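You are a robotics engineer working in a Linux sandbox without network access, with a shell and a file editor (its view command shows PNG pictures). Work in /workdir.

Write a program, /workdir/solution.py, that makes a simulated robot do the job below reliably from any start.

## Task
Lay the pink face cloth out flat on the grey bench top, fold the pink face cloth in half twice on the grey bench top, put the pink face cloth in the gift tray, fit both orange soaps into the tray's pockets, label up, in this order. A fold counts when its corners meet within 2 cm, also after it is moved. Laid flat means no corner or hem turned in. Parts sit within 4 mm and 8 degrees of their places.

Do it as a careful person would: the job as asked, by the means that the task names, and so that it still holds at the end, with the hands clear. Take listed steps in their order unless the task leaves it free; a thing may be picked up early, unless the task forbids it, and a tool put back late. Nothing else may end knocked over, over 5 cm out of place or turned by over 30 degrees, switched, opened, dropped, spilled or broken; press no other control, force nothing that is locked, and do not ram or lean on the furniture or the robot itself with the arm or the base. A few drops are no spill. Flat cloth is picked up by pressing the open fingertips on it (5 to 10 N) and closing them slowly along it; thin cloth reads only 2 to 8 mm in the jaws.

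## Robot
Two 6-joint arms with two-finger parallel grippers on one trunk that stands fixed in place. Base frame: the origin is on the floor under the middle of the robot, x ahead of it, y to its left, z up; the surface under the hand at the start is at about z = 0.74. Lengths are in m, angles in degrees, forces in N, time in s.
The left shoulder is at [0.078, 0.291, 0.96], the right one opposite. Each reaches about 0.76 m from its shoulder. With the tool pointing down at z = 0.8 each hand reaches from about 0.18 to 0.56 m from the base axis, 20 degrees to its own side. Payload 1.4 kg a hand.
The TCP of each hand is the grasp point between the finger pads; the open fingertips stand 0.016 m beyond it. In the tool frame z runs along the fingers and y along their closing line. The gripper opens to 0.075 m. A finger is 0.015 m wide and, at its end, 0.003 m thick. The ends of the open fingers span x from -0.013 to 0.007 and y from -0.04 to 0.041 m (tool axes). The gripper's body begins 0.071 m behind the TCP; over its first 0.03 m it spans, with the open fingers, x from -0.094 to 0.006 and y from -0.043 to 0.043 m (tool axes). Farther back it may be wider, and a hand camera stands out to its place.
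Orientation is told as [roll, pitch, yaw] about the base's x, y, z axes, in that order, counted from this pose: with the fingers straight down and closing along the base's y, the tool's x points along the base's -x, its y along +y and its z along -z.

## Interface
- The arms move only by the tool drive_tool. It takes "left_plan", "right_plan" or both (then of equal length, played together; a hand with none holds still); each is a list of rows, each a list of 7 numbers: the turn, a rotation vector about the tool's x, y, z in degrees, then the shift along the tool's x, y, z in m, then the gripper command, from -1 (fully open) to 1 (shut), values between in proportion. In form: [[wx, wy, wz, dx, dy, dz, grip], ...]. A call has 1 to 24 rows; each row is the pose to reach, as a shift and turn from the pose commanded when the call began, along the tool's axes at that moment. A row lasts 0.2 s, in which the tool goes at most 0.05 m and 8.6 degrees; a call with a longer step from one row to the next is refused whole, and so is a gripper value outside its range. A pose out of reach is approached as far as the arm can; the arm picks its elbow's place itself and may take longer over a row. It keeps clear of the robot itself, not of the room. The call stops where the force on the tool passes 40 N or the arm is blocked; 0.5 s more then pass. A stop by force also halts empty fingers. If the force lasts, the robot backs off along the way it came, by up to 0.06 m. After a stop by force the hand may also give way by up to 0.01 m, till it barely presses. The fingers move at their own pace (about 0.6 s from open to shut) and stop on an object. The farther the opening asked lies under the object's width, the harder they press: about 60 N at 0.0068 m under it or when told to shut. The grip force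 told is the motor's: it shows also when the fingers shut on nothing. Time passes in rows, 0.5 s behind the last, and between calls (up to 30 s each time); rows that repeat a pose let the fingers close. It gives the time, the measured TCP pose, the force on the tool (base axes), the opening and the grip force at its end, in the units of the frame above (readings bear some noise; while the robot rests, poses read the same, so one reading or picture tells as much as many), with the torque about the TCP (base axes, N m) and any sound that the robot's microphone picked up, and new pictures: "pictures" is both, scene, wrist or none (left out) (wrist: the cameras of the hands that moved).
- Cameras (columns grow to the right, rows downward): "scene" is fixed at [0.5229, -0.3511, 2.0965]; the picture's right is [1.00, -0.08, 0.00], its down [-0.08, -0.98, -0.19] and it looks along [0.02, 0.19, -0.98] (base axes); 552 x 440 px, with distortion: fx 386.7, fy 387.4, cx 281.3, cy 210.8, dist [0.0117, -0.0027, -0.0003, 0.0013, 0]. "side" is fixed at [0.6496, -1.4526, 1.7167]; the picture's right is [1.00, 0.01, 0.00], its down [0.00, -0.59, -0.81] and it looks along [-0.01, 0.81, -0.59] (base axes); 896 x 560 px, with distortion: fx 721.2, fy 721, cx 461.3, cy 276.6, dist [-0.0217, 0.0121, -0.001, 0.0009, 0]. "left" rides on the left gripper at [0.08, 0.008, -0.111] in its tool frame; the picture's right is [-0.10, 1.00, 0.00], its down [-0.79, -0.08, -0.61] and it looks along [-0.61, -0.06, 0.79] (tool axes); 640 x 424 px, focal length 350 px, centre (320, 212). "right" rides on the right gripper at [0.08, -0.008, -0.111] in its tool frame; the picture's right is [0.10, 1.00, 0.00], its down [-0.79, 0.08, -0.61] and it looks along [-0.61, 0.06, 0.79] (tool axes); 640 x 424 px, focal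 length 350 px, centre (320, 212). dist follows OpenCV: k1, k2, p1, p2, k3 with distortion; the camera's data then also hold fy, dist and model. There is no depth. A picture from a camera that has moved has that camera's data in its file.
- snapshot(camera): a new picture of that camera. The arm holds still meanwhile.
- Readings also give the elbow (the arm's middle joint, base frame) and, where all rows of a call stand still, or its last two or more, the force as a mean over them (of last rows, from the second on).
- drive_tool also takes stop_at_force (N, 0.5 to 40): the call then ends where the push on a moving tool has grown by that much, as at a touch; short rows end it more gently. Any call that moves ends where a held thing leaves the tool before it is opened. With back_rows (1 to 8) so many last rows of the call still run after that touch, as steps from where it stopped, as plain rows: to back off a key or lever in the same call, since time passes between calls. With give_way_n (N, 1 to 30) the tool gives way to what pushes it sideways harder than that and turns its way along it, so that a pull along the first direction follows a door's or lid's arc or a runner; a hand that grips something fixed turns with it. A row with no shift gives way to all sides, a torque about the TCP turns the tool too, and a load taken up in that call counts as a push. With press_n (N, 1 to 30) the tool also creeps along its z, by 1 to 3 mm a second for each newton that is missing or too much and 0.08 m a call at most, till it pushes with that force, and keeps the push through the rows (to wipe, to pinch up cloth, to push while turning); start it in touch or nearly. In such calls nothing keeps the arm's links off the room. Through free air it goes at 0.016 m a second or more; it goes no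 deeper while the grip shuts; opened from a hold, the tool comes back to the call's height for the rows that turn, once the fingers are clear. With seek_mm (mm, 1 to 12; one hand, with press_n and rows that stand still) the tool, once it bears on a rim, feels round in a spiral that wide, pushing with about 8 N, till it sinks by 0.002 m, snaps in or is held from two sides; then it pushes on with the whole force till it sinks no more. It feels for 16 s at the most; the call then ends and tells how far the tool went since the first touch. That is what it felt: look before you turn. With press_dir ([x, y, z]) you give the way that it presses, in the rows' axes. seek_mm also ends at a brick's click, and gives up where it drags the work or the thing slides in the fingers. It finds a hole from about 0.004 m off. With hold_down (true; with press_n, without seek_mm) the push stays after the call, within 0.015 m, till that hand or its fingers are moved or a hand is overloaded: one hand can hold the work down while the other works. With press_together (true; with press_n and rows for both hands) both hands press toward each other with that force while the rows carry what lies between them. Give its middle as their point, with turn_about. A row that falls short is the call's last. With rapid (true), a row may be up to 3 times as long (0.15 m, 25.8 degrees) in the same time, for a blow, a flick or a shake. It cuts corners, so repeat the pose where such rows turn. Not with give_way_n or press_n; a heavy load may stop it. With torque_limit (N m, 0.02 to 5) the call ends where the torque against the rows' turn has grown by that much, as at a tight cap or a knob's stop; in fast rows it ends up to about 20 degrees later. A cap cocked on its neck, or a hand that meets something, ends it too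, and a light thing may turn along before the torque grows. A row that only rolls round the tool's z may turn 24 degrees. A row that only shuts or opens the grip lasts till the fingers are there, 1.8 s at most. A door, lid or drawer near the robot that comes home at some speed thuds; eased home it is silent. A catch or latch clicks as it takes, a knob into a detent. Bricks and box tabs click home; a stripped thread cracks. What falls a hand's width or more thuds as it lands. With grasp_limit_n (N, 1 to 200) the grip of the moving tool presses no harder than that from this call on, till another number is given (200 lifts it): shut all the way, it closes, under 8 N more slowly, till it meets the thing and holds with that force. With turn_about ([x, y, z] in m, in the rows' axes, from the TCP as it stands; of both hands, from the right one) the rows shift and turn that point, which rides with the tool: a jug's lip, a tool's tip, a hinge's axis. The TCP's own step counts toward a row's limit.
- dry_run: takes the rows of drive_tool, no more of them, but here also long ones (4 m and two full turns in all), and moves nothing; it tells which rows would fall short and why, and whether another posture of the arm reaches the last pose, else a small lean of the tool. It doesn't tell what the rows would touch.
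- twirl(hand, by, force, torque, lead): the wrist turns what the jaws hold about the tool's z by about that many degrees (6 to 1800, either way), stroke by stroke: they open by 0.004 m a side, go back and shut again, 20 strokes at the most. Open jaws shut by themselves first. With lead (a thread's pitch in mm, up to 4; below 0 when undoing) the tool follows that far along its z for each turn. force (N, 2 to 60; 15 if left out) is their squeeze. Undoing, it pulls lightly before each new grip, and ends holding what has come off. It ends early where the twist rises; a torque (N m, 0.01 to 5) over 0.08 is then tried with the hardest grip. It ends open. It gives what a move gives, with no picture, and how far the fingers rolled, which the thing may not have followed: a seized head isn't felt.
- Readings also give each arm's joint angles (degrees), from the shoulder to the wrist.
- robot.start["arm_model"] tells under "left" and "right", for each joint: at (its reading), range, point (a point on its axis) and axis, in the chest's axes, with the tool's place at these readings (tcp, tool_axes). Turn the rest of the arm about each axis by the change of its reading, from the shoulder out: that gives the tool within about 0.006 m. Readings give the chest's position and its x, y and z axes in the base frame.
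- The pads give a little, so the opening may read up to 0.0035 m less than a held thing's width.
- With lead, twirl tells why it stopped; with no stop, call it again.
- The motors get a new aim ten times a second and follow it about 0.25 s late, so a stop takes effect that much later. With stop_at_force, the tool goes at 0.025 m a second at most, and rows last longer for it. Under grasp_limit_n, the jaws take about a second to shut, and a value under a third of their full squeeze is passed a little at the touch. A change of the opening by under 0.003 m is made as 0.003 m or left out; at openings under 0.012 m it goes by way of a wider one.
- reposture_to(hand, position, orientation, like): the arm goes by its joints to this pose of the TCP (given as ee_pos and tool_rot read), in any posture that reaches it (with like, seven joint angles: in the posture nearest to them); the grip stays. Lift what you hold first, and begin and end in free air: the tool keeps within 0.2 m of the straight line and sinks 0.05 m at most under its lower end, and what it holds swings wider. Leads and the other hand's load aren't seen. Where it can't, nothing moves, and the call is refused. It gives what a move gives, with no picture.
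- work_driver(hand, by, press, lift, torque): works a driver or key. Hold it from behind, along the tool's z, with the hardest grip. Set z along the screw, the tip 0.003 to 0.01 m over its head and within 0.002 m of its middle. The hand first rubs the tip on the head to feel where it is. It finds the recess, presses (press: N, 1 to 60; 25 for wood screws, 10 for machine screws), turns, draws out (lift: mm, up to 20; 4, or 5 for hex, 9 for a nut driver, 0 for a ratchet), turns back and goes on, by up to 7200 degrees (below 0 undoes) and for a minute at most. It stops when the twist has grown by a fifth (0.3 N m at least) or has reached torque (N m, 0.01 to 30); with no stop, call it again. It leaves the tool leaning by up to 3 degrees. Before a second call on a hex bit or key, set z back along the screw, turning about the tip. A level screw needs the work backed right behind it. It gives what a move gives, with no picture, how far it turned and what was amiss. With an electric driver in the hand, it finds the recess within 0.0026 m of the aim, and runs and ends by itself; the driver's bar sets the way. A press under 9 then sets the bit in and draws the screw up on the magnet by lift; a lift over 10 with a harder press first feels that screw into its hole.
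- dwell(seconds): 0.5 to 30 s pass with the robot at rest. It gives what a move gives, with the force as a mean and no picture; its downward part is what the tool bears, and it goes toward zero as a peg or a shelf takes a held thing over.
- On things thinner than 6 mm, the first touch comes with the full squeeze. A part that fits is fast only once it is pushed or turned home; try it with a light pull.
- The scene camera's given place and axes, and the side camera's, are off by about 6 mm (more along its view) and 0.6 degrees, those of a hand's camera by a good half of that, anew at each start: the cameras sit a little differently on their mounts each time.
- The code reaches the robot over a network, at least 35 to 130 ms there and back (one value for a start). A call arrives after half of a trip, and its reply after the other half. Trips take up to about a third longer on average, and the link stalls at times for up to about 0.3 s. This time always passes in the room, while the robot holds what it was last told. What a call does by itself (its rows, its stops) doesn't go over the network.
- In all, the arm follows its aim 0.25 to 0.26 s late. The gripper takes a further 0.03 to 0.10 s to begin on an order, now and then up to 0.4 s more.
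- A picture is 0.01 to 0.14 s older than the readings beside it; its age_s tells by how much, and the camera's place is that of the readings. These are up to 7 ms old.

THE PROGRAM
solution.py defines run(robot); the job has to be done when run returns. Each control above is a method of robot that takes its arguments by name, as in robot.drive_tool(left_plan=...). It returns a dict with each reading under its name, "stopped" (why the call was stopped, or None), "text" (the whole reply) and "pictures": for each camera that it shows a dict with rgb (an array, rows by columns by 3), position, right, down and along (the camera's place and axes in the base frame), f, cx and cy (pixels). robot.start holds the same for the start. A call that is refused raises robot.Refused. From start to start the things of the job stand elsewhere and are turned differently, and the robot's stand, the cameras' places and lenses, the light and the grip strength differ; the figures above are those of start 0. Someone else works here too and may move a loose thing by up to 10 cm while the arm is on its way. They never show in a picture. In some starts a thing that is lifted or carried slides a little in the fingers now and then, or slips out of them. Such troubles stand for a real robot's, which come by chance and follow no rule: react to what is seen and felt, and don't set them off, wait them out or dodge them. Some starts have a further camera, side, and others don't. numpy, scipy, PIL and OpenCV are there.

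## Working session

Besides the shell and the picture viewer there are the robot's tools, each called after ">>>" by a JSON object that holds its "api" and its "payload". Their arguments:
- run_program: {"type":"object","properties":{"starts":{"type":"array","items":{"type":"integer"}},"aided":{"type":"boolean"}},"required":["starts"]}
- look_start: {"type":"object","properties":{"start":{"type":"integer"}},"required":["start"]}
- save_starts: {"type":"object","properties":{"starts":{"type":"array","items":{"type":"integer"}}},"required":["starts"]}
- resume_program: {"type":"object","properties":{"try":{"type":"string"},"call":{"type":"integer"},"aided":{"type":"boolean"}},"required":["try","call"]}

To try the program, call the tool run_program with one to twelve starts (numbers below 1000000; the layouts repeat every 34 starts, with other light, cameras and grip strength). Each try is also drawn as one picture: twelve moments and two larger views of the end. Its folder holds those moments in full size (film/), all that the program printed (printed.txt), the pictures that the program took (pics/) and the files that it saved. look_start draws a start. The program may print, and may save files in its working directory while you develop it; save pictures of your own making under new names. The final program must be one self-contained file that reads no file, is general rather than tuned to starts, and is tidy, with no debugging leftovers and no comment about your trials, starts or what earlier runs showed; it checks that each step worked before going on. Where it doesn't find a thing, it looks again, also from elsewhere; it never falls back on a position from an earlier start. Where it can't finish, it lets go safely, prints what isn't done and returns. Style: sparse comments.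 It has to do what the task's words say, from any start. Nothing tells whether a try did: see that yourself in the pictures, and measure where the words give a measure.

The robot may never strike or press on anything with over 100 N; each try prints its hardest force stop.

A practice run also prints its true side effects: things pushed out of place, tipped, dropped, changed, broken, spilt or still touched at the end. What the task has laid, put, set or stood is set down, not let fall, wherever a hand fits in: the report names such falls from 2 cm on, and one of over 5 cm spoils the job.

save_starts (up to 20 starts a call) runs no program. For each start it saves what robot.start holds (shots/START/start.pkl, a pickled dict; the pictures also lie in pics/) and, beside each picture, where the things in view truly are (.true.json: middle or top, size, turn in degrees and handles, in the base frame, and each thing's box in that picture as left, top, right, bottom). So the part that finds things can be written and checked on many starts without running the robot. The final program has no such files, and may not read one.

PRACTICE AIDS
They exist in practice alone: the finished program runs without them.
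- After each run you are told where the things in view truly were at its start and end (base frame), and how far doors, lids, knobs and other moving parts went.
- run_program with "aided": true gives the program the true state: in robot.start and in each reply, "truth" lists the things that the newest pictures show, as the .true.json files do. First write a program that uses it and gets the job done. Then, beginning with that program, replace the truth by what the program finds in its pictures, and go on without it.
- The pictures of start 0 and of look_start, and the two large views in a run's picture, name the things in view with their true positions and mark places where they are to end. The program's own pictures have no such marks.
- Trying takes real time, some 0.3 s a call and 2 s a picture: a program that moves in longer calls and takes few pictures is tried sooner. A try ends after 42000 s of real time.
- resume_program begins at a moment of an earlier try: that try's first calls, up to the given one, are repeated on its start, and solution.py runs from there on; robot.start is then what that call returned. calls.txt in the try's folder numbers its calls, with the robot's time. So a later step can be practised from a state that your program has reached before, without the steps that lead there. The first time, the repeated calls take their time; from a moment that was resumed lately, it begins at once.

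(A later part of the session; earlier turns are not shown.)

```bash
cd /workdir && cat src/a_base.py src/g_run.py src/z_dev.py src/x31.py src/x38.py
```

```text
"""Spread a face cloth, fold it twice, lay it in the gift tray and seat two soaps."""
import itertools
import math
import re

import cv2
import numpy as np
from scipy.optimize import least_squares
from scipy.spatial.transform import Rotation as Rot

BENCH = 0.74
TIP = 0.016
SPAN = 0.075
CLOTH = 0.265
SIGN = {'left': 1.0, 'right': -1.0}
HANDS = tuple(SIGN)
UP = np.array([0.0, 0.0, 1.0])
DOWN = np.diag([-1.0, 1.0, -1.0])


class Failed(Exception):
    """A step that did not work."""


# ---------------------------------------------------------------- geometry

def norm(v):
    return float(np.linalg.norm(v))


def unit(v):
    return np.asarray(v, float) / max(norm(v), 1e-9)


def bearing(v):
    return math.degrees(math.atan2(v[1], v[0]))


def heading(a):
    return np.array([math.cos(math.radians(a)), math.sin(math.radians(a))])


def left_of(v):
    return np.array([-v[1], v[0]])


def wrap(a, period=360):
    return (a + period / 2) % period - period / 2


def rx(a):
    c, s = math.cos(a), math.sin(a)
    return np.array([[1, 0, 0], [0, c, -s], [0, s, c]])


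def ry(a):
    c, s = math.cos(a), math.sin(a)
    return np.array([[c, 0, s], [0, 1, 0], [-s, 0, c]])


def rz(a):
    c, s = math.cos(a), math.sin(a)
    return np.array([[c, -s, 0], [s, c, 0], [0, 0, 1]])


def turn_of(vector):
    return cv2.Rodrigues(np.asarray(vector, float))[0]


def turn_between(a, b):
    return Rot.from_matrix(a.T @ b).as_rotvec()


def tool(yaw, pitch=0.0, roll=0.0):
    """Fingers down and closing across `yaw`; pitch points them along it, roll to its left."""
    return rz(math.radians(yaw)) @ rx(math.radians(roll)) @ ry(-math.radians(pitch)) @ DOWN


def over(xy, height, R):
    """TCP position that has the fingertips `height` above the bench at xy."""
    return np.array([xy[0], xy[1], BENCH + height]) - TIP * R[:, 2]


def tips(p, R):
    return p + TIP * R[:, 2]


# ---------------------------------------------------------------- arm model

UPPER, FORE, WRIST, BEND = 0.264, 0.2522, 0.0737, math.radians(13.76)
HAND = np.array([0.044, 0.0, 0.1666])
LIMITS = np.radians([[-144, 169], [-84, 114], [38, 171], [-82, 82], [7, 173], [-112, 112]])
STIFFNESS = np.array([80.0, 80.0, 80.0, 10.0, 10.0, 10.0])
FRICTION = np.radians([0.3, 1.2, 0.9, 0.65, 0.4, 0.55])
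# Spheres round the gripper, the wrist and the camera: tool x, y, z and radius.
BULK = np.array([[0, 0.03, 0, 0.012], [0, -0.03, 0, 0.012], [-0.02, 0.04, -0.09, 0.022],
                 [-0.02, -0.04, -0.09, 0.022], [-0.06, 0, -0.095, 0.045],
                 [-0.044, 0, -0.1666, 0.069], [0.09, 0, -0.111, 0.02]])
PLATFORM = np.array([0.175, 0.41, 0.865])


def base_of(hand):
    return np.array([0.06, 0.3 * SIGN[hand], 0.96])


def forward(hand, q):
    """TCP position, orientation and position Jacobian at joint angles q."""
    s = SIGN[hand]
    A = rz(-s * q[0])

    def link(a):
        return A[:, 0] * math.sin(a) + UP * math.cos(a)

    shoulder = base_of(hand) + 0.02 * A[:, 0]
    elbow = shoulder + UPPER * link(q[1])
    knuckle = elbow + FORE * link(q[1] + q[2] - BEND)
    pitch = q[1] + q[2] + q[3]
    wrist = knuckle + WRIST * link(pitch)
    B = A @ ry(pitch - math.pi)
    C = B @ rx(s * (q[4] - math.pi / 2))
    R = C @ rz(s * q[5]) @ DOWN
    p = wrist + R @ HAND
    axes = np.array([-s * UP, A[:, 1], A[:, 1], A[:, 1], s * B[:, 0], s * C[:, 2]])
    points = np.array([base_of(hand), shoulder, elbow, knuckle, wrist, wrist])
    return p, R, np.cross(axes, p - points).T


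def inverse(hand, p, R):
    s = SIGN[hand]
    w = p - R @ HAND - base_of(hand)
    azimuth = math.atan2(w[1], w[0])
    M = rz(-azimuth) @ R @ DOWN
    pitch = math.atan2(M[0, 2], M[2, 2]) + math.pi
    x = math.hypot(w[0], w[1]) - 0.02 - WRIST * math.sin(pitch)
    z = w[2] - WRIST * math.cos(pitch)
    k = (x * x + z * z - UPPER ** 2 - FORE ** 2) / (2 * UPPER * FORE)
    if abs(k) > 1:
        return None
    bend = math.acos(k)
    lift = math.atan2(x, z) - math.atan2(FORE * math.sin(bend), UPPER + FORE * k)
    side = math.asin(-max(-1.0, min(1.0, M[1, 2])))
    return np.array([-s * azimuth, lift, bend + BEND, pitch - lift - bend - BEND,
                     s * side + math.pi / 2, s * math.atan2(M[1, 0], M[1, 1])])


def reaches(hand, p, R):
    q = inverse(hand, p, R)
    if q is None or (q < LIMITS[:, 0]).any() or (q > LIMITS[:, 1]).any():
        return False
    centres = p + BULK[:, :3] @ R.T
    beyond = np.maximum(np.c_[centres[:, 0], abs(centres[:, 1]), centres[:, 2]] - PLATFORM, 0)
    post = np.linalg.norm(centres[:, :2] - base_of(hand)[:2], axis=1) - 0.06
    return bool((np.minimum(np.linalg.norm(beyond, axis=1), post) > BULK[:, 3]).all())


def gap_between(a, b):
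    """Free room between two grippers at poses a and b."""
    ca, cb = a[0] + BULK[:, :3] @ a[1].T, b[0] + BULK[:, :3] @ b[1].T
    return float((np.linalg.norm(ca[:, None] - cb, axis=2) - BULK[:, 3, None] - BULK[:, 3]).min())


def leaning(hand, xy, height, R):
    """The pose nearest to R with the fingertips at a place, leaning as far as the reach needs."""
    out = unit(np.asarray(xy) - base_of(hand)[:2])
    axis = np.array([out[1], -out[0], 0])
    for twist in (0, 10, -10, 20, -20, 35, -35):
        for tilt in [*range(0, 76, 2), *range(-2, -30, -2)]:
            Q = turn_of(axis * math.radians(tilt)) @ rz(math.radians(twist)) @ R
            if reaches(hand, over(xy, height, Q), Q):
                return over(xy, height, Q), Q
    raise Failed(f'the {hand} hand cannot reach [{xy[0]:.2f}, {xy[1]:.2f}]')


def grasps(hand, xy, wanted, slack=0):
    """Ways to set the fingertips down at xy, near one of the (yaw, roll) wanted: (cost, orientation)."""
    found = []
    margin = 0.012 * unit(np.asarray(xy) - base_of(hand)[:2])
    for rank, (yaw, roll) in enumerate(wanted):
        for off in range(-slack, slack + 1, 10 if slack > 20 else 5):
            for pitch in range(-32, 37, 4):
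                R = tool(yaw + off, pitch, roll)
                if all(reaches(hand, over(xy + k * margin, z, R), R) for k, z in ((-0.5, -0.02), (1, 0), (1, 0.04))):
                    found.append((abs(off) + 0.7 * abs(pitch) + 12 * rank, R))
    return sorted(found, key=lambda f: f[0])


def across(direction):
    """Both ways of closing the fingers across a direction."""
    return [(bearing(direction), 0), (bearing(direction) + 180, 0)]


def along(inward, lean):
    """Both ways of closing the fingers along a direction, pointing into it by `lean`."""
    return [(bearing(inward) - 90, lean), (bearing(inward) + 90, -lean)]


def yaw_of(R):
    return bearing(R[:, 1]) - 90


def pitch_of(R):
    return math.degrees(math.asin(R[:2, 2] @ heading(yaw_of(R))))




def run(robot):
    rig = Rig(robot)
    cloth, soaps = Cloth(rig), Soaps(rig)
    left = ['folding the cloth and putting it in the tray', 'fitting the soaps']
    try:
        for step in (cloth.finish, soaps.fill):
            step()
            left.pop(0)
    except (Failed, robot.Refused) as why:
        print(f'Not done: {" and ".join(left)} ({why}).')
    try:
        cloth.let_go()
        rig.park()
    except (Failed, robot.Refused) as why:
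        print(f'The hands could not be parked ({why}).')
import time, traceback
np.set_printoptions(precision=3, suppress=True, linewidth=220)
LOG = open('log.txt', 'w'); T0 = time.time(); TRUTH = {}; NOW = [0]; VAR = {}
def log(*a): print(*a, file=LOG, flush=True)
def dev_reply(r):
    NOW[0] = r.get('time_s', NOW[0])
    soaps = []
    for t in r.get('truth') or []:
        TRUTH[t['name']] = t
        if 'guest soap' in t['name']: soaps.append(t)
    if soaps: TRUTH['soaps'] = soaps
    extra = [l for l in r['text'].split('\n') if l.startswith(('stopped', 'left hand', 'right hand', 'sound', 'heard'))]
    if extra: log('  |', str(extra)[:230])
def dev_show(rig, hands, tag):
    for h in ([hands] if isinstance(hands, str) else hands):
        p, R = rig.pose(h); L = rig.reply
        log(f"  {tag:7s} t={L['time_s']:.0f} {h[0]} p={p} e={((p - rig.arms[h].goal[0]) * 1000).round(1)} rot={np.round(L[h + '_tool_rot'])} F={np.round(L.get(h + '_mean force', L[h + '_wrist_force']))} w={L[h + '_width']} ff={L[h + '_finger_force']}")
def dev_side(rig):
    try: dev_reply(rig.robot.snapshot(camera='side'))
    except Exception: pass
def dev_outline(o):
    c = TRUTH.get('pink face cloth'); s = ''
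    if c:
        oc = np.array(c['own_corners']); s = f"open={c['lies_open']} top={c['top_z']} oc={oc.round(3).tolist()}"
    log(f"LOOK t={NOW[0]:.0f}/{time.time() - T0:.0f} area={o.area / CLOTH ** 2:.2f} angles={[round(k.angle) for k in o.corners]} {s}")
def dev_gaps(tag, u, v):
    c = TRUTH.get('pink face cloth')
    if not c: return
    oc = np.array(c['own_corners']); B = np.array([u, v])
    log('GAPS', tag, ' '.join(f"{i}-{j}:{((B @ (oc[i, :2] - oc[j, :2])) * 1000).round().astype(int).tolist()}" for i, j in ((1, 0), (2, 3), (0, 3), (1, 2))), 'z', ((oc[:, 2] - BENCH) * 1000).round().astype(int).tolist(), 'max', round(1000 * max(norm(a[:2] - b[:2]) for a in oc for b in oc)))
def which(robot):
    k = np.array(robot.start['pictures']['scene']['position'])
    return min(KEYS, key=lambda i: np.linalg.norm(KEYS[i] - k))

def dev_pose(pose): return f"{(pose[0] * 1000).round(1)} {Rot.from_matrix(pose[1]).as_euler('xyz', degrees=True).round(1)}".replace('  ', ' ')
def dev_misfit():
    t = TRUTH.get('wooden gift tray')
    if not t: return ''
    tray = level_pose(t['centre'], 0.772, t['yaw'])
    fits = [(misfit(level_pose(s['centre'], s['centre'][2], s['yaw']), tray, k), s['tilt']) for s in TRUTH.get('soaps', []) for k in (0, 1)]
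    return ' '.join(f"true {(f[0][0] * 1000).round(1)} {f[0][1]:.0f} {f[1]}" for f in fits if norm(f[0][0][:2]) < 0.04) + f" tray {t['centre'][:2]} {t['yaw']}"

def dev_resync(rig):
    for h in HANDS:
        R = tool(55 * SIGN[h]); p = over((0.21, 0.53 * SIGN[h]), 0.17, R)
        rig.reply = rig.robot.reposture_to(hand=h, position=p.tolist(), orientation=Rot.from_matrix(R @ DOWN).as_euler('xyz', degrees=True).tolist())
        rig.arms[h].sent = rig.arms[h].goal = (p, R)
def true_pairs(u, v):
    """fold 1: {hand: top - bottom}"""
    oc = np.array(TRUTH['pink face cloth']['own_corners']); k = np.argsort(-oc[:, :2] @ v); out = {}
    for h, pair in zip(HANDS, (k[:2], k[2:])):
        b, t = pair[np.argsort(oc[pair, 2])]; out[h] = (t, b)
    return out
def dev_state(tag, u, v):
    c = TRUTH['pink face cloth']; oc = np.array(c['own_corners']); B = np.array([u, v]); P = VAR.get('pairs')
    if not P: return
    r = lambda a: np.round(np.asarray(a) * 1000).astype(int).tolist()
    A, Bq, C, D = P['right'][1], P['right'][0], P['left'][0], P['left'][1]
    d = lambda i, j: r(B @ (oc[i, :2] - oc[j, :2]))
    far = norm(oc[A, :2] - oc[D, :2]) > 0.15
    log('ST', tag, f"B-A{d(Bq, A)} C-D{d(C, D)}" if far else f"B{d(Bq, A)} C{d(C, A)} D{d(D, A)} max={round(1000 * max(norm(a[:2] - b[:2]) for a in oc for b in oc))}",
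        'z', r(oc[[A, Bq, C, D], 2] - BENCH), 'A', r(B @ oc[A, :2]), *(['D', r(B @ oc[D, :2])] if far else []), 'top', r(c['top_z'] - BENCH), f't={NOW[0]:.0f}')
    SHOTS.append((NOW[0], tag, oc[[A, Bq, C, D]].tolist())); __import__('json').dump(SHOTS, open('shots.json', 'w'))
SHOTS = []
dev_gaps = dev_state
def dev_track(tag, job, u, v):
    """own corners (ordered as at the flat look) and fingertips, in u, v"""
    oc = np.array(TRUTH['pink face cloth']['own_corners'])[VAR['order']]; B = np.array([u, v])
    r = lambda a: np.round(np.asarray(a) * 1000).astype(int).tolist()
    f = lambda p: r(np.r_[B @ p[:2], p[2] - BENCH])
    log('TR', tag, 'L tip', f(tips(*job.rig.pose('left'))), 'C', f(oc[0]), 'D', f(oc[3]), 'sh', r(B @ job.shift['left']), '| R tip', f(tips(*job.rig.pose('right'))), 'B', f(oc[1]), 'A', f(oc[2]), 'sh', r(B @ job.shift['right']), 'top', r(TRUTH['pink face cloth']['top_z'] - BENCH))
def dev_order(quad):
    oc = np.array(TRUTH['pink face cloth']['own_corners'])[:, :2]
    VAR['order'] = k = [int(np.argmin(np.linalg.norm((oc - oc.mean(0)) - (q - quad.mean(0)), axis=1))) for q in quad]
    VAR['pairs'] = dict(left=(k[0], k[3]), right=(k[1], k[2]))
def dev_bite(job, spots, u, v):
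    job.rig.stay(HANDS, pictures='wrist'); dev_reply(job.rig.robot.snapshot(camera='scene')); dev_track('pinch', job, u, v)
    oc = np.array(TRUTH['pink face cloth']['own_corners'])[VAR['order']]
    log('BITE', *[f"{h[0]} gauged {(s.at - s.mark) @ u * 1000:.0f} true {265 - (oc[j, :2] - oc[i, :2]) @ u * 1000:.0f}" for (h, s), (i, j) in zip(spots.items(), ((0, 3), (1, 2)))])
def dev_view(job, tag, hand, xy, way):
    P = VAR['pairs']; oc = np.array(TRUTH['pink face cloth']['own_corners'])[[P['right'][1], P['right'][0], P['left'][0], P['left'][1]]]
    rig = job.rig; pic = dict(rig.reply['pictures'][hand]); pic['rgb'] = np.asarray(pic['rgb'], np.uint8)
    __import__('pickle').dump(dict(pic=pic, pose=rig.pose(hand), hand=hand, xy=xy + job.shift[hand], way=way, oc=oc, mounts=rig.arms[hand].mounts, floor=job.floor[hand]), open(f'view_{tag}_{NOW[0]:.0f}.pkl', 'wb'))
    log('  view', tag, hand)

def dev_tray(job, o):
    w = job.spine; c = points_of(job.tray, BED)[:2]; rel = (o.points - c) @ np.array([w, left_of(w)]).T
    log('BED along', (rel[:, 0].min() * 1000).round(), (rel[:, 0].max() * 1000).round(), 'across', (rel[:, 1].min() * 1000).round(), (rel[:, 1].max() * 1000).round(), 'area', round(o.area / CLOTH ** 2, 3), 'overhang', round(job.overhang(o.points), 3), 'tray', job.tray[0][:2].round(3))
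def quiet(f):
    def g(*a, **k):
        try: return f(*a, **k)
        except (KeyError, TypeError): return None
    return g
dev_state, dev_track, dev_order, dev_misfit = map(quiet, (dev_state, dev_track, dev_order, dev_misfit))
def dev_crease(job, quad, u, v, turns):
    if not VAR.get('crease'): return
    rig, keep, out = job.rig, dict(job.shift), []
    for corner, s, R in ((quad[1], 1, turns[1]), (quad[0], -1, turns[0])):
        spot = Spot(corner + s * 0.04 * v + 0.035 * u, corner + s * 0.035 * v, R)
        above = lambda z: job.paths({'left': [spot.stop(0.053, z)]})
        rig.travel({'left': above(0.07)['left'][0][:2]}, 0.053, then=above(0.035), hold=1)
        rig.settle(['left'], 0.003, 2); rig.stay(['left'], pictures='wrist')
        c = job.sight('left', quad, spot.mark, 0.03, z=0.011)
        out += [np.array([u, v]) @ (job.shift['left'] - keep['left']) * 1000 if c is not None else None]
        job.shift = dict(keep); rig.rise(['left'], 0.07)
    log('CREASE', out)
real_run=run
def run(robot):
    dev_reply(robot.start); VAR['cap']=CAP
    try: real_run(robot)
    except Exception: log('  | EXC',traceback.format_exc()[-600:])
    log('END',NOW[0],dev_misfit())
CAP=420
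real_run=run
def run(robot):
    dev_reply(robot.start); VAR['cap']=CAP
    Soaps.fill=lambda self:None
    put=Cloth.put_in
    def put_in(self, outline):
        if not outline.is_folded(0.5,0.5): return outline
        VAR['cap']=CAP+80; put(self, outline); raise TimeoutError
    Cloth.put_in=put_in
    try: real_run(robot)
    except TimeoutError: pass
    except Exception: log('  | EXC',traceback.format_exc()[-600:])
    log('END',NOW[0],dev_misfit())
CAP=240
```

```bash
cd /workdir && cat src/c_rig.py; cat q.py
```

```text
# ---------------------------------------------------------------- motion

class Arm:
    """What one arm was told, what it is meant to do, and how it lags."""

    def __init__(self, pose, width):
        self.sent = self.goal = pose
        self.width = width
        self.adrift = False
        self.side = np.zeros(6)
        self.lead = np.array([-FRICTION, FRICTION])
        self.mounts = []
        self.grey = None


class Rig:
    """Moves the hands through absolute poses, leading each joint by its friction."""

    def __init__(self, robot):
        self.robot = robot
        self.reply = robot.start
        self.scene = None, None
        self.has_side = 'side' in self.reply.get('pictures', {})
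        self.arms = {h: Arm(self.pose(h), 0.0 if self.squeeze(h) > 3 else self.width(h)) for h in HANDS}
        for hand in HANDS:
            if hand in self.reply.get('pictures', {}):
                self.hand_view(hand)

    def pose(self, hand):
        R = Rot.from_euler('xyz', self.reply[hand + '_tool_rot'], degrees=True).as_matrix() @ DOWN
        return np.array(self.reply[hand + '_ee_pos'], float), R

    def width(self, hand):
        return self.reply[hand + '_width']

    def squeeze(self, hand):
        return self.reply[hand + '_finger_force']

    def aims(self, hand, poses, push):
        arm = self.arms[hand]
        before, aims = inverse(hand, *arm.goal), []
        for p, R, width in poses:
            q = inverse(hand, p, R)
            if q is not None and before is not None:
                arm.side = np.clip(arm.side + (q - before) / math.radians(0.25), -1, 1)
                lead = arm.lead.mean(0) + arm.side * (arm.lead[1] - arm.lead[0]) / 2
                if push:
                    lead = lead - push * forward(hand, q)[2][2] / STIFFNESS
                p, R, _ = forward(hand, q + lead)
            aims.append((p, R, width))
            before = q
        return aims

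    @staticmethod
    def subdivide(starts, paths, step, degrees):
        rows, now = {h: [] for h in paths}, dict(starts)
        for stops in zip(*paths.values()):
            legs, count = {}, 1
            for hand, stop in zip(paths, stops):
                p0, R0, w0 = now[hand]
                now[hand] = p, R, w = [old if new is None else new for old, new in zip(now[hand], stop)]
                legs[hand] = p0, R0, w0, p - p0, turn_between(R0, R), w - w0
                count = max(count, math.ceil(norm(p - p0) / step - 1e-6),
                            math.ceil(math.degrees(norm(legs[hand][4])) / degrees - 1e-6))
            for hand, (p0, R0, w0, dp, dr, dw) in legs.items():
                rows[hand] += [(p0 + f * dp, R0 @ turn_of(f * dr), w0 + f * dw)
                               for f in np.arange(1, count + 1) / count]
        return rows

    def plans(self, rows):
        plans = {}
        for hand, poses in rows.items():
            (p0, R0), before = self.arms[hand].sent, np.zeros(3)
            plan = plans[hand + '_plan'] = []
            for p, R, width in poses:
                turn = np.degrees(turn_between(R0, R))
                before = min((turn, turn - 360 * unit(turn)), key=lambda t: norm(t - before))
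                plan.append(np.r_[before, R0.T @ (p - p0), np.clip(round(1 - 2 * width / SPAN, 4), -1, 1)].tolist())
        return plans

    def feasible(self, rows):
        sparse = {h: r[::-math.ceil(len(r) / 24)][::-1] for h, r in rows.items()}
        text = self.robot.dry_run(**self.plans(sparse))['text']
        if 'fall short' in text: log('  | DRY', text[:200])  #DEV
        return 'fall short' not in text

    def move(self, paths, step=0.03, push=0.0, hold=0, check=False, pictures=None, **options):
        """Play paths of (position, orientation, opening), None keeping a value; True if not cut short."""
        arms = {h: self.arms[h] for h in paths}
        sides = {h: a.side for h, a in arms.items()}
        pace = 3 if options.get('rapid') else 1
        poses = self.subdivide({h: (*a.goal, a.width) for h, a in arms.items()}, paths, step, 7.5 * pace)
        aims = {h: self.aims(h, poses[h], push) for h in arms}
        rows = self.subdivide({h: (*a.sent, a.width) for h, a in arms.items()}, aims, 0.049 * pace, 8.4 * pace)
        if check and not self.feasible(rows):
            for hand, arm in arms.items():
                arm.side = sides[hand]
            return False
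        rows = {h: r + r[-1:] * hold for h, r in rows.items()}
        left = len(next(iter(rows.values())))
        while left:
            done = min(left, 24)
            extra = {'pictures': pictures} if pictures and done == left else {}
            self.reply = self.robot.drive_tool(**self.plans({h: r[:done] for h, r in rows.items()}),
                                               **options, **extra)
            dev_reply(self.reply)  #DEV
            short = re.findall(r'out of reach.*?row (\d+).*?short by ([\d.]+) m', self.reply['text'])
            if short:
                done = min(int(row) for row, _ in short)
            for hand, arm in arms.items():
                *arm.sent, arm.width = rows[hand][done - 1]
                arm.adrift |= bool(short)
            if self.reply['stopped'] or any(float(by) > 0.003 for _, by in short):
                for hand, arm in arms.items():
                    arm.goal, arm.side = self.pose(hand), np.zeros(6)
                    if self.reply['stopped']:
                        arm.sent = arm.goal
                return False
            rows, left = {h: r[done:] for h, r in rows.items()}, left - done
        for hand, arm in arms.items():
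            arm.goal = poses[hand][-1][:2]
        return True

    def stay(self, hands, rows=1, **options):
        return self.move({h: [(None, None, None)] * rows for h in hands}, **options)

    def grip(self, hands, width, **options):
        return self.move({h: [(None, None, width)] for h in hands}, **options)

    def travel(self, goals, width=None, then=None, **options):
        """Go to poses through free air along the joints' own arcs, and on through `then`."""
        paths = {}
        for hand, goal in goals.items():
            q0, q1 = inverse(hand, *self.arms[hand].goal), inverse(hand, *goal)
            paths[hand] = [(*goal, width)] if q0 is None else (q0, q1)
        count = 1
        for hand, ends in paths.items():
            if len(ends) == 2:
                (p0, R0), (p1, R1) = self.arms[hand].goal, goals[hand]
                count = max(count, math.ceil(norm(p1 - p0) / 0.037),
                            math.ceil(math.degrees(norm(turn_between(R0, R1))) / 7))
        for hand, ends in paths.items():
            if len(ends) == 2:
                floor = min(self.arms[hand].goal[0][2], goals[hand][0][2])
                steps = [forward(hand, ends[0] + (ends[1] - ends[0]) * k / count)[:2] for k in range(1, count + 1)]
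                paths[hand] = [(np.r_[p[:2], max(p[2], floor)], R, width) for p, R in steps]
            else:
                paths[hand] = ends * count
            paths[hand] += then[hand] if then else []
        return self.move(paths, step=0.044, check=True, **options)

    def settle(self, hands, within=0.002, tries=3, **options):
        """Work off what the joints' friction has left of the error."""
        for _ in range(tries):
            astray = []
            for hand in hands:
                arm, now = self.arms[hand], self.pose(hand)
                if norm(now[0] - arm.goal[0]) < within and norm(turn_between(now[1], arm.goal[1])) < 0.02:
                    continue
                wanted, reached = inverse(hand, *arm.goal), inverse(hand, *now)
                if wanted is None or reached is None:
                    continue
                astray.append(hand)
                for j, error in enumerate(wanted - reached):
                    if abs(error) > math.radians(0.07):
                        if abs(arm.side[j]) > 0.9:
                            arm.lead[int(arm.side[j] > 0), j] += 0.9 * error
                        arm.side[j] = math.copysign(1, error)
                arm.lead = np.clip(arm.lead, np.array([-FRICTION, FRICTION]) - 0.025,
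                                   np.array([-FRICTION, FRICTION]) + 0.025)
            if not astray:
                break
            self.stay(hands, 2, **options)

    def rise(self, hands, height, width=None):
        """Straight up until the fingertips are that high."""
        paths = {}
        for hand in hands:
            p, R = self.arms[hand].goal
            end = tips(p, R)
            if end[2] < BENCH + height - 0.002:
                paths[hand] = [(*leaning(hand, end[:2], height, R), width)]
        return self.move(paths) if paths else True

    def park(self, hands=HANDS):
        """Out of the way at the sides, with open fingers."""
        goals = {}
        for hand in hands:
            R = tool(55 * SIGN[hand])
            goal = over((0.21, 0.53 * SIGN[hand]), 0.17, R), R
            if norm(self.arms[hand].goal[0] - goal[0]) > 0.01:
                goals[hand] = goal
        self.rise(goals, 0.1)
        if goals and not self.travel(goals, SPAN):
            for hand in goals:
                self.arms[hand].adrift = True
        for hand, (p, R) in goals.items():
            arm = self.arms[hand]
            if arm.adrift:
                rpy = Rot.from_matrix(R @ DOWN).as_euler('xyz', degrees=True)
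                try:
                    self.reply = self.robot.reposture_to(hand=hand, position=p.tolist(), orientation=rpy.tolist())
                except self.robot.Refused:
                    continue
                dev_show(self, hand, 'reposture')  #DEV
                arm.sent = arm.goal = self.pose(hand) if self.reply['stopped'] else (p, R)
                arm.side, arm.adrift = np.zeros(6), False

    def hand_view(self, hand):
        """The hand camera's picture in the last reply, placed by the fingertips that it shows."""
        if hand not in self.reply.get('pictures', {}):
            self.stay([hand], pictures='wrist')
        arm, view = self.arms[hand], View(self.reply['pictures'][hand])
        p, R = self.pose(hand)
        if self.width(hand) > 0.035 and self.squeeze(hand) < 2:
            error = view.mount_error(p, R, self.width(hand))
            if error is not None:
                arm.mounts.append(error)
        if arm.mounts:
            view.at = view.at + R @ np.median(arm.mounts, 0)
        view.hide_gripper(p, R, self.width(hand))
        view.balance()
        return view

    def fixed_view(self, camera='scene'):
        reply = self.robot.snapshot(camera=camera)
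        dev_reply(reply)  #DEV
        view = View(reply['pictures'][camera])
        ahead = [[0.3, -0.3, BENCH], [0.75, -0.3, BENCH], [0.75, 0.35, BENCH], [0.3, 0.35, BENCH]]
        region = cv2.fillConvexPoly(np.zeros_like(view.seen), view.pixels(ahead).astype(np.int32), 1)
        view.balance(region > 0)
        return view

    def outlooks(self):
        """Views of the bench: the scene camera's first, then those from elsewhere."""
        self.park()
        if self.scene[0] is not self.reply:
            self.scene = self.reply, self.fixed_view()
        yield self.scene[1]
        yield self.fixed_view()
        if self.has_side:
            yield self.fixed_view('side')
        for y in (0.25, 0.0):
            for hand in HANDS:
                R = tool(0, 55)
                if self.travel({hand: leaning(hand, (0.4, y * SIGN[hand]), 0.4, R)}, hold=1, pictures='wrist'):
                    view = self.hand_view(hand)
                    self.park()
                    yield view

    def search(self, finder, what):
        for view in self.outlooks():
            found = finder(view)
            if found:
                return found
        raise Failed(f'{what} is not to be seen')
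import re,glob,sys,numpy as np
def nums(s): return [float(x) for x in re.findall(r'-?\d+\.?\d*',s)]
def rows(runs):
  out=[]
  for r in runs:
    for f in sorted(glob.glob(f'runs/{r}_start*/log.txt')):
        c=dict(name=f.split('/')[1].replace('_start','_'),notes=[]); ph=None
        for l in open(f):
            l=l.rstrip().replace('np.float64','')
            if l in('FOLD1','FOLD2','STOW'): ph=l
            if l.startswith(('NOTE','SHAKE','SLIDE')) or 'stopped in' in l: c['notes'].append((ph or '-')[-1]+':'+l.replace('NOTE ','').strip(" |['")[:12])
            if l.startswith('ST '):
                t=l.split()[1]; n=nums(l.split(t)[1].replace('B-A','').replace('C-D',''))
                if t=='fold1': c['f1']=np.array(n[:4])
                elif 'max=' in l and (t=='fold2' or t not in c or t=='stow'): c[t]=np.array(n[:6]); c[t+'m']=n[6]; c[t+'z']=n[7:11]
            if l.startswith('BED'): c['bed']=nums(l)
            if ph=='STOW' and l.startswith('  pinch'): c['w']=float(re.search(r'w=([\d.]+)',l)[1])*1000; c['ez']=nums(l.split('e=')[1])[2]
            if ph=='STOW' and l.startswith('  gauge'): c['g']=nums(l)
            if ph=='STOW' and l.startswith('  LEVEL'): c['lev']=nums(l)[1:]
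        out.append(c)
  return out
f=lambda v:' '.join(f'{int(round(x)):3d}' for x in v)
if __name__=='__main__':
  R=rows(sys.argv[1:])
  for c in R:
    if 'stow' in c: print(c['name'],'f1',f(c['f1']),'|f2',f(c['fold2']),f"m{c['fold2m']:.0f}",'|d',f(c['stow']-c['fold2']),f"M{c['stowm']:.0f}",'|held',f(c['held']),f"w{c['w']:.1f} ez{c['ez']:.0f} ar{c['bed'][4]:.3f}",*c['notes'])
    else: print(c['name'],'f1',f(c.get('f1',[])),'|f2',f(c.get('fold2',[])),*c['notes'])
  S=[c for c in R if 'stow' in c and c['stowm']<35]
  for k,v in (('f1',[c['f1'] for c in S]),('f2',[c['fold2'] for c in S]),('d',[c['stow']-c['fold2'] for c in S]),('fin',[c['stow'] for c in S]),('bed',[c['bed'][:4] for c in S])):
    print(k.ljust(4),np.round(np.mean(v,0),1).tolist(),np.round(np.std(v,0),1).tolist())
  v=np.array([c['stow'] for c in S]); CD=v[:,2:4]-v[:,4:6]; CB=v[:,2:4]-v[:,0:2]
  print('fin CD',CD.mean(0).round(1),CD.std(0).round(1),'CB',CB.mean(0).round(1),CB.std(0).round(1),'ok',sum(c['stowm']<=20 for c in S),'of',len(R))
```

```bash
cd /workdir && python3 q.py 056 057 058 059 | cut -c1-220; sed -n 425,482p src/e_cloth.py
```

```text
056_108 f1  -8 -10  -4 -13 |f2  -9   8  -8  17   4   8 m19 |d  -3   1  -7  -4   1  -5 M22 |held  -1   5 -20  17  -8   4 w10.1 ez12 ar0.271 -:level right  1:level right 
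056_110 f1  -7 -16  -4 -17 |f2 -15   9 -10   0   0  -4 m19 |d  11  -3   5  -3   7  -9 M22 |held   1   6 -20   2 -11  -6 w10.5 ez1 ar0.266
056_113 f1 -11 -16   1 -16 |f2 -16  10 -12  10  -8  13 m19 |d   6   0   4  -6   3  -9 M14 |held   3   7 -18   9 -13  10 w10.4 ez1 ar0.272
056_122 f1   1  -2   4  -9 |f2  -2  -1  -6   5  10   6 m16 |d  -6   0  -5  -2  -4 -10 M18 |held  -2  -4  -7   1  -7  -2 w10.9 ez4 ar0.265
056_129 f1   1  -6   7 -11 |f2  -6   1  -6   3  10   5 m16 |d  -5   1  -6   3  -7  -4 M16 |held  -6   1 -13   3 -15   3 w10.2 ez7 ar0.267 W:again
056_131 f1 -12 -12  -9 -13 |f2 -11  11 -11  24   0  14 m26 |d   0  -1  -3   1  -1  -4 M29 |held   0   8  -7  21 -14   9 w10.1 ez6 ar0.262
056_137 f1  -6 -11  10 -16 |f2 -10   4 -13  10   7  11 m20 |d  -4  -2  -3  -3  -5  -7 M18 |held   5  -2   0   6  -1   7 w11.1 ez11 ar0.260
056_138 f1  -9 -18   8 -18 |f2 -12   6 -21   3  -8  10 m21 |d   1   5   7   2  -2  -5 M15 |held  -1   8 -11   8 -25  14 w10.7 ez4 ar0.267 1:again 2:thin 0.0042 2:thin 0.0045
056_140 f1   1 -14   6 -12 |f2 -10  -1  -8   1   5  10 m19 |d   0  -2  -4  -3  -3  -7 M14 |held  -2  -3  -7  -1  -6   7 w11.3 ez8 ar0.247
056_205 f1   0  -3  -1 -13 |f2  -2  -2  -2   1  12  -7 m16 |d  -5  -3  -5  -4   1  -4 M22 |held  -6  -1 -16   4 -10  -2 w11.8 ez10 ar0.270 W:again
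056_206 f1  -9 -13  -5 -11 |f2 -10   8 -35   7 -16  -4 m36 |d -22 -16 -26 -17 -25 -17 M62 |held  -2   8   1   6 -11  -5 w8.6 ez5 ar0.265
056_214 f1   1  -9   5 -12 |f2  -9   0  -8  -3   3  -2 m12 |d  -6   3  -8   2  -7  -3 M16 |held   1  -4  -6  -8  -6  -6 w11.3 ez9 ar0.241
057_110 f1  -3 -16   4 -13 |f2 -14   4 -11   8  -1   9 m14 |d   2   1   3  -3   7 -11 M19 |held   2  -2  -7   4  -6  -3 w10.4 ez4 ar0.262
057_131 f1 -12 -18   2 -19 |f2 -18  10 -15  16  -7  18 m21 |d  12  -2   6   1   5  -9 M19 |held   4   7 -16  15  -9   9 w9.9 ez4 ar0.266
057_341 f1   2 -10   2 -15 |f2  -8  -3  -7   1   4   3 m14 |d  -2   0  -5  -1  -3  -8 M14 |held  -5  -2 -13   0 -20   2 w11.0 ez12 ar0.244 -:doubled
057_342 f1   1 -12  -2  -6 |f2  -9  -3 -12   6  -1  19 m23 |d -21   5 -30   4 -30  -3 M43 |held  -1   0 -11   8 -13  10 w10.4 ez3 ar0.256 -:level right 
057_344 f1   6  -5   0 -11 |f2  -4  -5  -2  -1  12   0 m17 |d  -1   0  -3  -2   1 -11 M19 |held  -5  -6 -16   0 -19  -2 w12.7 ez8 ar0.263 2:thin 0.0055
057_346 f1   0 -12  -2 -17 |f2 -11   1  -9   0   5  -1 m16 |d  -4  -1  -9   4  -7  -1 M18 |held  -6   1 -15   3 -18   4 w11.2 ez9 ar0.247 -:level right  -:stopped in r
057_348 f1  -5 -12  -2 -14 |f2 -11   5 -10  14   1   7 m17 |d   7  -3  -1  -3   3  -8 M19 |held  -2   2  -7  11 -13   5 w10.5 ez2 ar0.272
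057_350 f1   1 -10  10 -16 |f2 -10  -1 -13   3   7   6 m20 |d  -1   1   2   0 -10  -5 M11 |held  -5  -2 -11   2 -17   6 w11.2 ez8 ar0.256 W:again
057_351 f1  -1 -14   8 -16 |f2 -14  -2 -10  -5  -4   3 m14 |d   4   2  -3   2  -4  -2 M13 |held  -5  -1 -25   3 -22   7 w11.7 ez2 ar0.269 W:again
057_360 f1   1 -12   4 -14 |f2 -11  -2 -12   3   2  11 m18 |d   0   2  -1   0   1 -10 M16 |held  -2  -4  -7   0  -7   2 w10.5 ez5 ar0.243 W:again
057_367 f1  -5 -14   4 -12 |f2 -12   4  -9   4   2   5 m14 |d   1   1   0  -1   6  -9 M21 |held  -7   4 -16   6 -15   3 w9.6 ez6 ar0.257 W:again
057_369 f1  -5 -13  -1 -15 |f2 -12   4 -12  11   1   8 m16 |d   5   0   1   0   5  -7 M20 |held  -5   4 -10  13 -16   6 w10.4 ez6 ar0.254
058_216 f1   6 -13  12 -15 |f2 -13  -6 -12  -1   1   9 m21 |d   2   0   2  -6   3 -11 M16 |held  -5  -5 -24   0 -14   8 w10.8 ez11 ar0.271 -:level right  -:doubled 1:level right  1:again W:again
058_217 f1   2 -15   7 -19 |f2 -13  -1 -14   0  -5  10 m14 |d   6  -6   5  -5   9 -15 M13 |held  -3  -3 -10  -4 -24   4 w10.9 ez5 ar0.244 1:again
058_218 f1  -6 -23  10 -22 |f2 -23   6 -20  11  -7  22 m24 |d  -2  -1  -1  -8   6 -21 M25 |held   3   1  -2   6  -2  10 w9.2 ez2 ar0.269
058_219 f1  -2 -16  13 -17 |f2 -15   2 -13   4   2  10 m19 |d  -9  -2 -15  -1 -15  -4 M28 |held   5  -7   2  -5   4   3 w10.9 ez7 ar0.248 W:again
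058_220 f1  -4 -19   3 -21 |f2 -18   5 -14   4  -7   7 m18 |d  -1  -3 -11  -2 -16  -7 M25 |held  -2   2 -22   8 -19   5 w10.3 ez5 ar0.250
058_221 f1   8 -11 -10 -13 |f2 -10  -5  -9  -2   3   2 m15 |d   3  -8  -2  -7   2 -14 M16 |held  -1  -8  -8  -3  -5  -2 w10.8 ez10 ar0.247 W:again
058_222 f1  |f2  -:SHAKE left [ -:SHAKE left [ -:SHAKE left [
058_223 f1   5  -8  18 -17 |f2  -7  -6 -10  -2   4  20 m28 |d   1  -3  -5  -4  -6 -10 M20 |held  -4  -4 -11  -5 -13  15 w10.7 ez7 ar0.257 1:again 2:thin 0.0052 W:again
058_224 f1   2 -15   8 -20 |f2 -15  -1 -13   6  -3  13 m18 |d   2   3  -4   2  -6  -2 M19 |held   0  -5  -5   2 -11   7 w10.9 ez3 ar0.232
058_225 f1   5 -10  16 -13 |f2  -8  -6 -10  -5   7   9 m23 |d   0   0  -4   1  -7  -6 M15 |held  -7  -6 -14  -4 -19   9 w10.7 ez6 ar0.258 1:again
058_226 f1 -11 -18  14 -24 |f2 -18  10 -13   0 -13  15 m21 |d  -1  -4  -2  -7  -4 -12 M20 |held  -1  10 -16  -1 -16  11 w8.9 ez6 ar0.263 1:again
058_227 f1   3  -9   3 -19 |f2  -8   0  -8   1   4   1 m13 |d   2  -3   0  -3   1  -8 M14 |held  -3  -5  -8   0 -10   0 w10.9 ez6 ar0.257
059_219 f1  |f2 
f1   [-1.9, -12.4, 4.4, -15.5] [5.5, 4.6, 6.5, 3.4]
f2   [-11.4, 1.8, -10.6, 4.3, 1.3, 7.6] [4.5, 5.0, 4.0, 6.6, 6.1, 6.5]
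d    [0.5, -0.8, -2.2, -1.8, -1.4, -7.8] [4.6, 2.6, 4.9, 3.1, 6.1, 4.1]
fin  [-10.9, 0.9, -12.8, 2.5, -0.1, -0.2] [5.0, 5.7, 5.0, 7.2, 7.8, 6.2]
bed  [-73.7, 71.9, -69.5, 81.2] [10.4, 10.2, 11.0, 11.7]
fin CD [-12.7   2.7] [5.4 6.6] CB [-1.9  1.5] [3.  5.3] ok 25 of 37
            if idle > 5 or self.touches_tray(outline):
                moves, best, idle = [(self.shake_out,)], 0.0, -1
            else:
                moves = list(itertools.islice(self.moves(outline), stuck // 2 + 1))
            move, *details = moves[stuck // 2 % len(moves)]
            before, outline = outline, self.attempt(move, outline, *details)
            stuck, idle = stuck + 1 if outline.is_like(before) else 0, idle + 1
        raise Failed('the cloth does not lie flat')

    # Folding

    def frame_of(self, outline, ahead=None):
        """The outline's corners, near left, near right, far right, far left, and its axes."""
        quad = outline.quad()
        quad = np.roll(quad, -int(np.argmin((quad + np.roll(quad, -1, 0)) @ (self.ahead if ahead is None else ahead))), 0)
        return quad, unit(quad[2] + quad[3] - quad[0] - quad[1]), unit(quad[0] + quad[3] - quad[1] - quad[2])

    def steady(self, hand, *poses, least=-12):
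        """Orientations of one pitch for the fingertips at places (xy, yaw, roll), or None."""
        for pitch in sorted(range(least, 45, 2), key=abs):
            turns = [tool(yaw, pitch, roll) for _, yaw, roll in poses]
            places = [xy + self.shift[hand] for xy, *_ in poses]
            if all(reaches(hand, over(xy + k * unit(xy - base_of(hand)[:2]), z, R), R)
                   for xy, R in zip(places, turns) for k, z in ((-0.006, -0.02), (0.012, 0), (0.012, 0.04))):
                return turns
        return None

    def near_corners(self, outline):
        """The pinches for the first fold, if the flat cloth lies well for it."""
        quad, u, v = self.frame_of(outline)
        if norm((quad[0] + quad[1]) / 2 - self.near) > 0.07 or u @ self.ahead < 0.95:
            return None
        spots = {}
        for hand, corner in zip(HANDS, quad):
            s = SIGN[hand]
            at, yaw = corner - s * 0.022 * v + 0.036 * u, bearing(-s * v)
            turns = self.steady(hand, (at - 0.019 * u, yaw, s * 5), (corner - s * 0.022 * v + 0.13 * u, yaw, 0), least=14)
            if not turns:
                return None
            spots[hand] = Spot(at, corner, turns[1], u, 0.003)
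        return spots

    def unroll(self, pins, level, width, rock=0.0, sweep=0.0, draw=0.0):
        """Undo a pinch: one finger pins the layers down while the other lets their edge out.

        The pinning finger leaves by a `sweep` over the edge, which lays it down if it still stands.
        """
        def stop(spot, w, z, out):
            xy, *rest = spot.stop(w, z, rock * w)
            return xy + (draw * np.clip((w - 0.014) / 0.035, 0, 1) - out * sweep) * spot.inward, *rest

        def stops(*steps):
            return {h: [stop(s, w, self.floor[h] + level + z, out) for w, z, out in steps] for h, s in pins.items()}

        widths = np.linspace(0.014, width, math.ceil((width - 0.014) / 0.009) + 1)
        self.carry(stops(*[(w, 0, 0) for w in widths]), hold=1)
        self.carry(stops((width, 0.009, 0), (width, 0.018, 0.1), (width, 0.025, 0.8), (width, 0.047, 1)))
```

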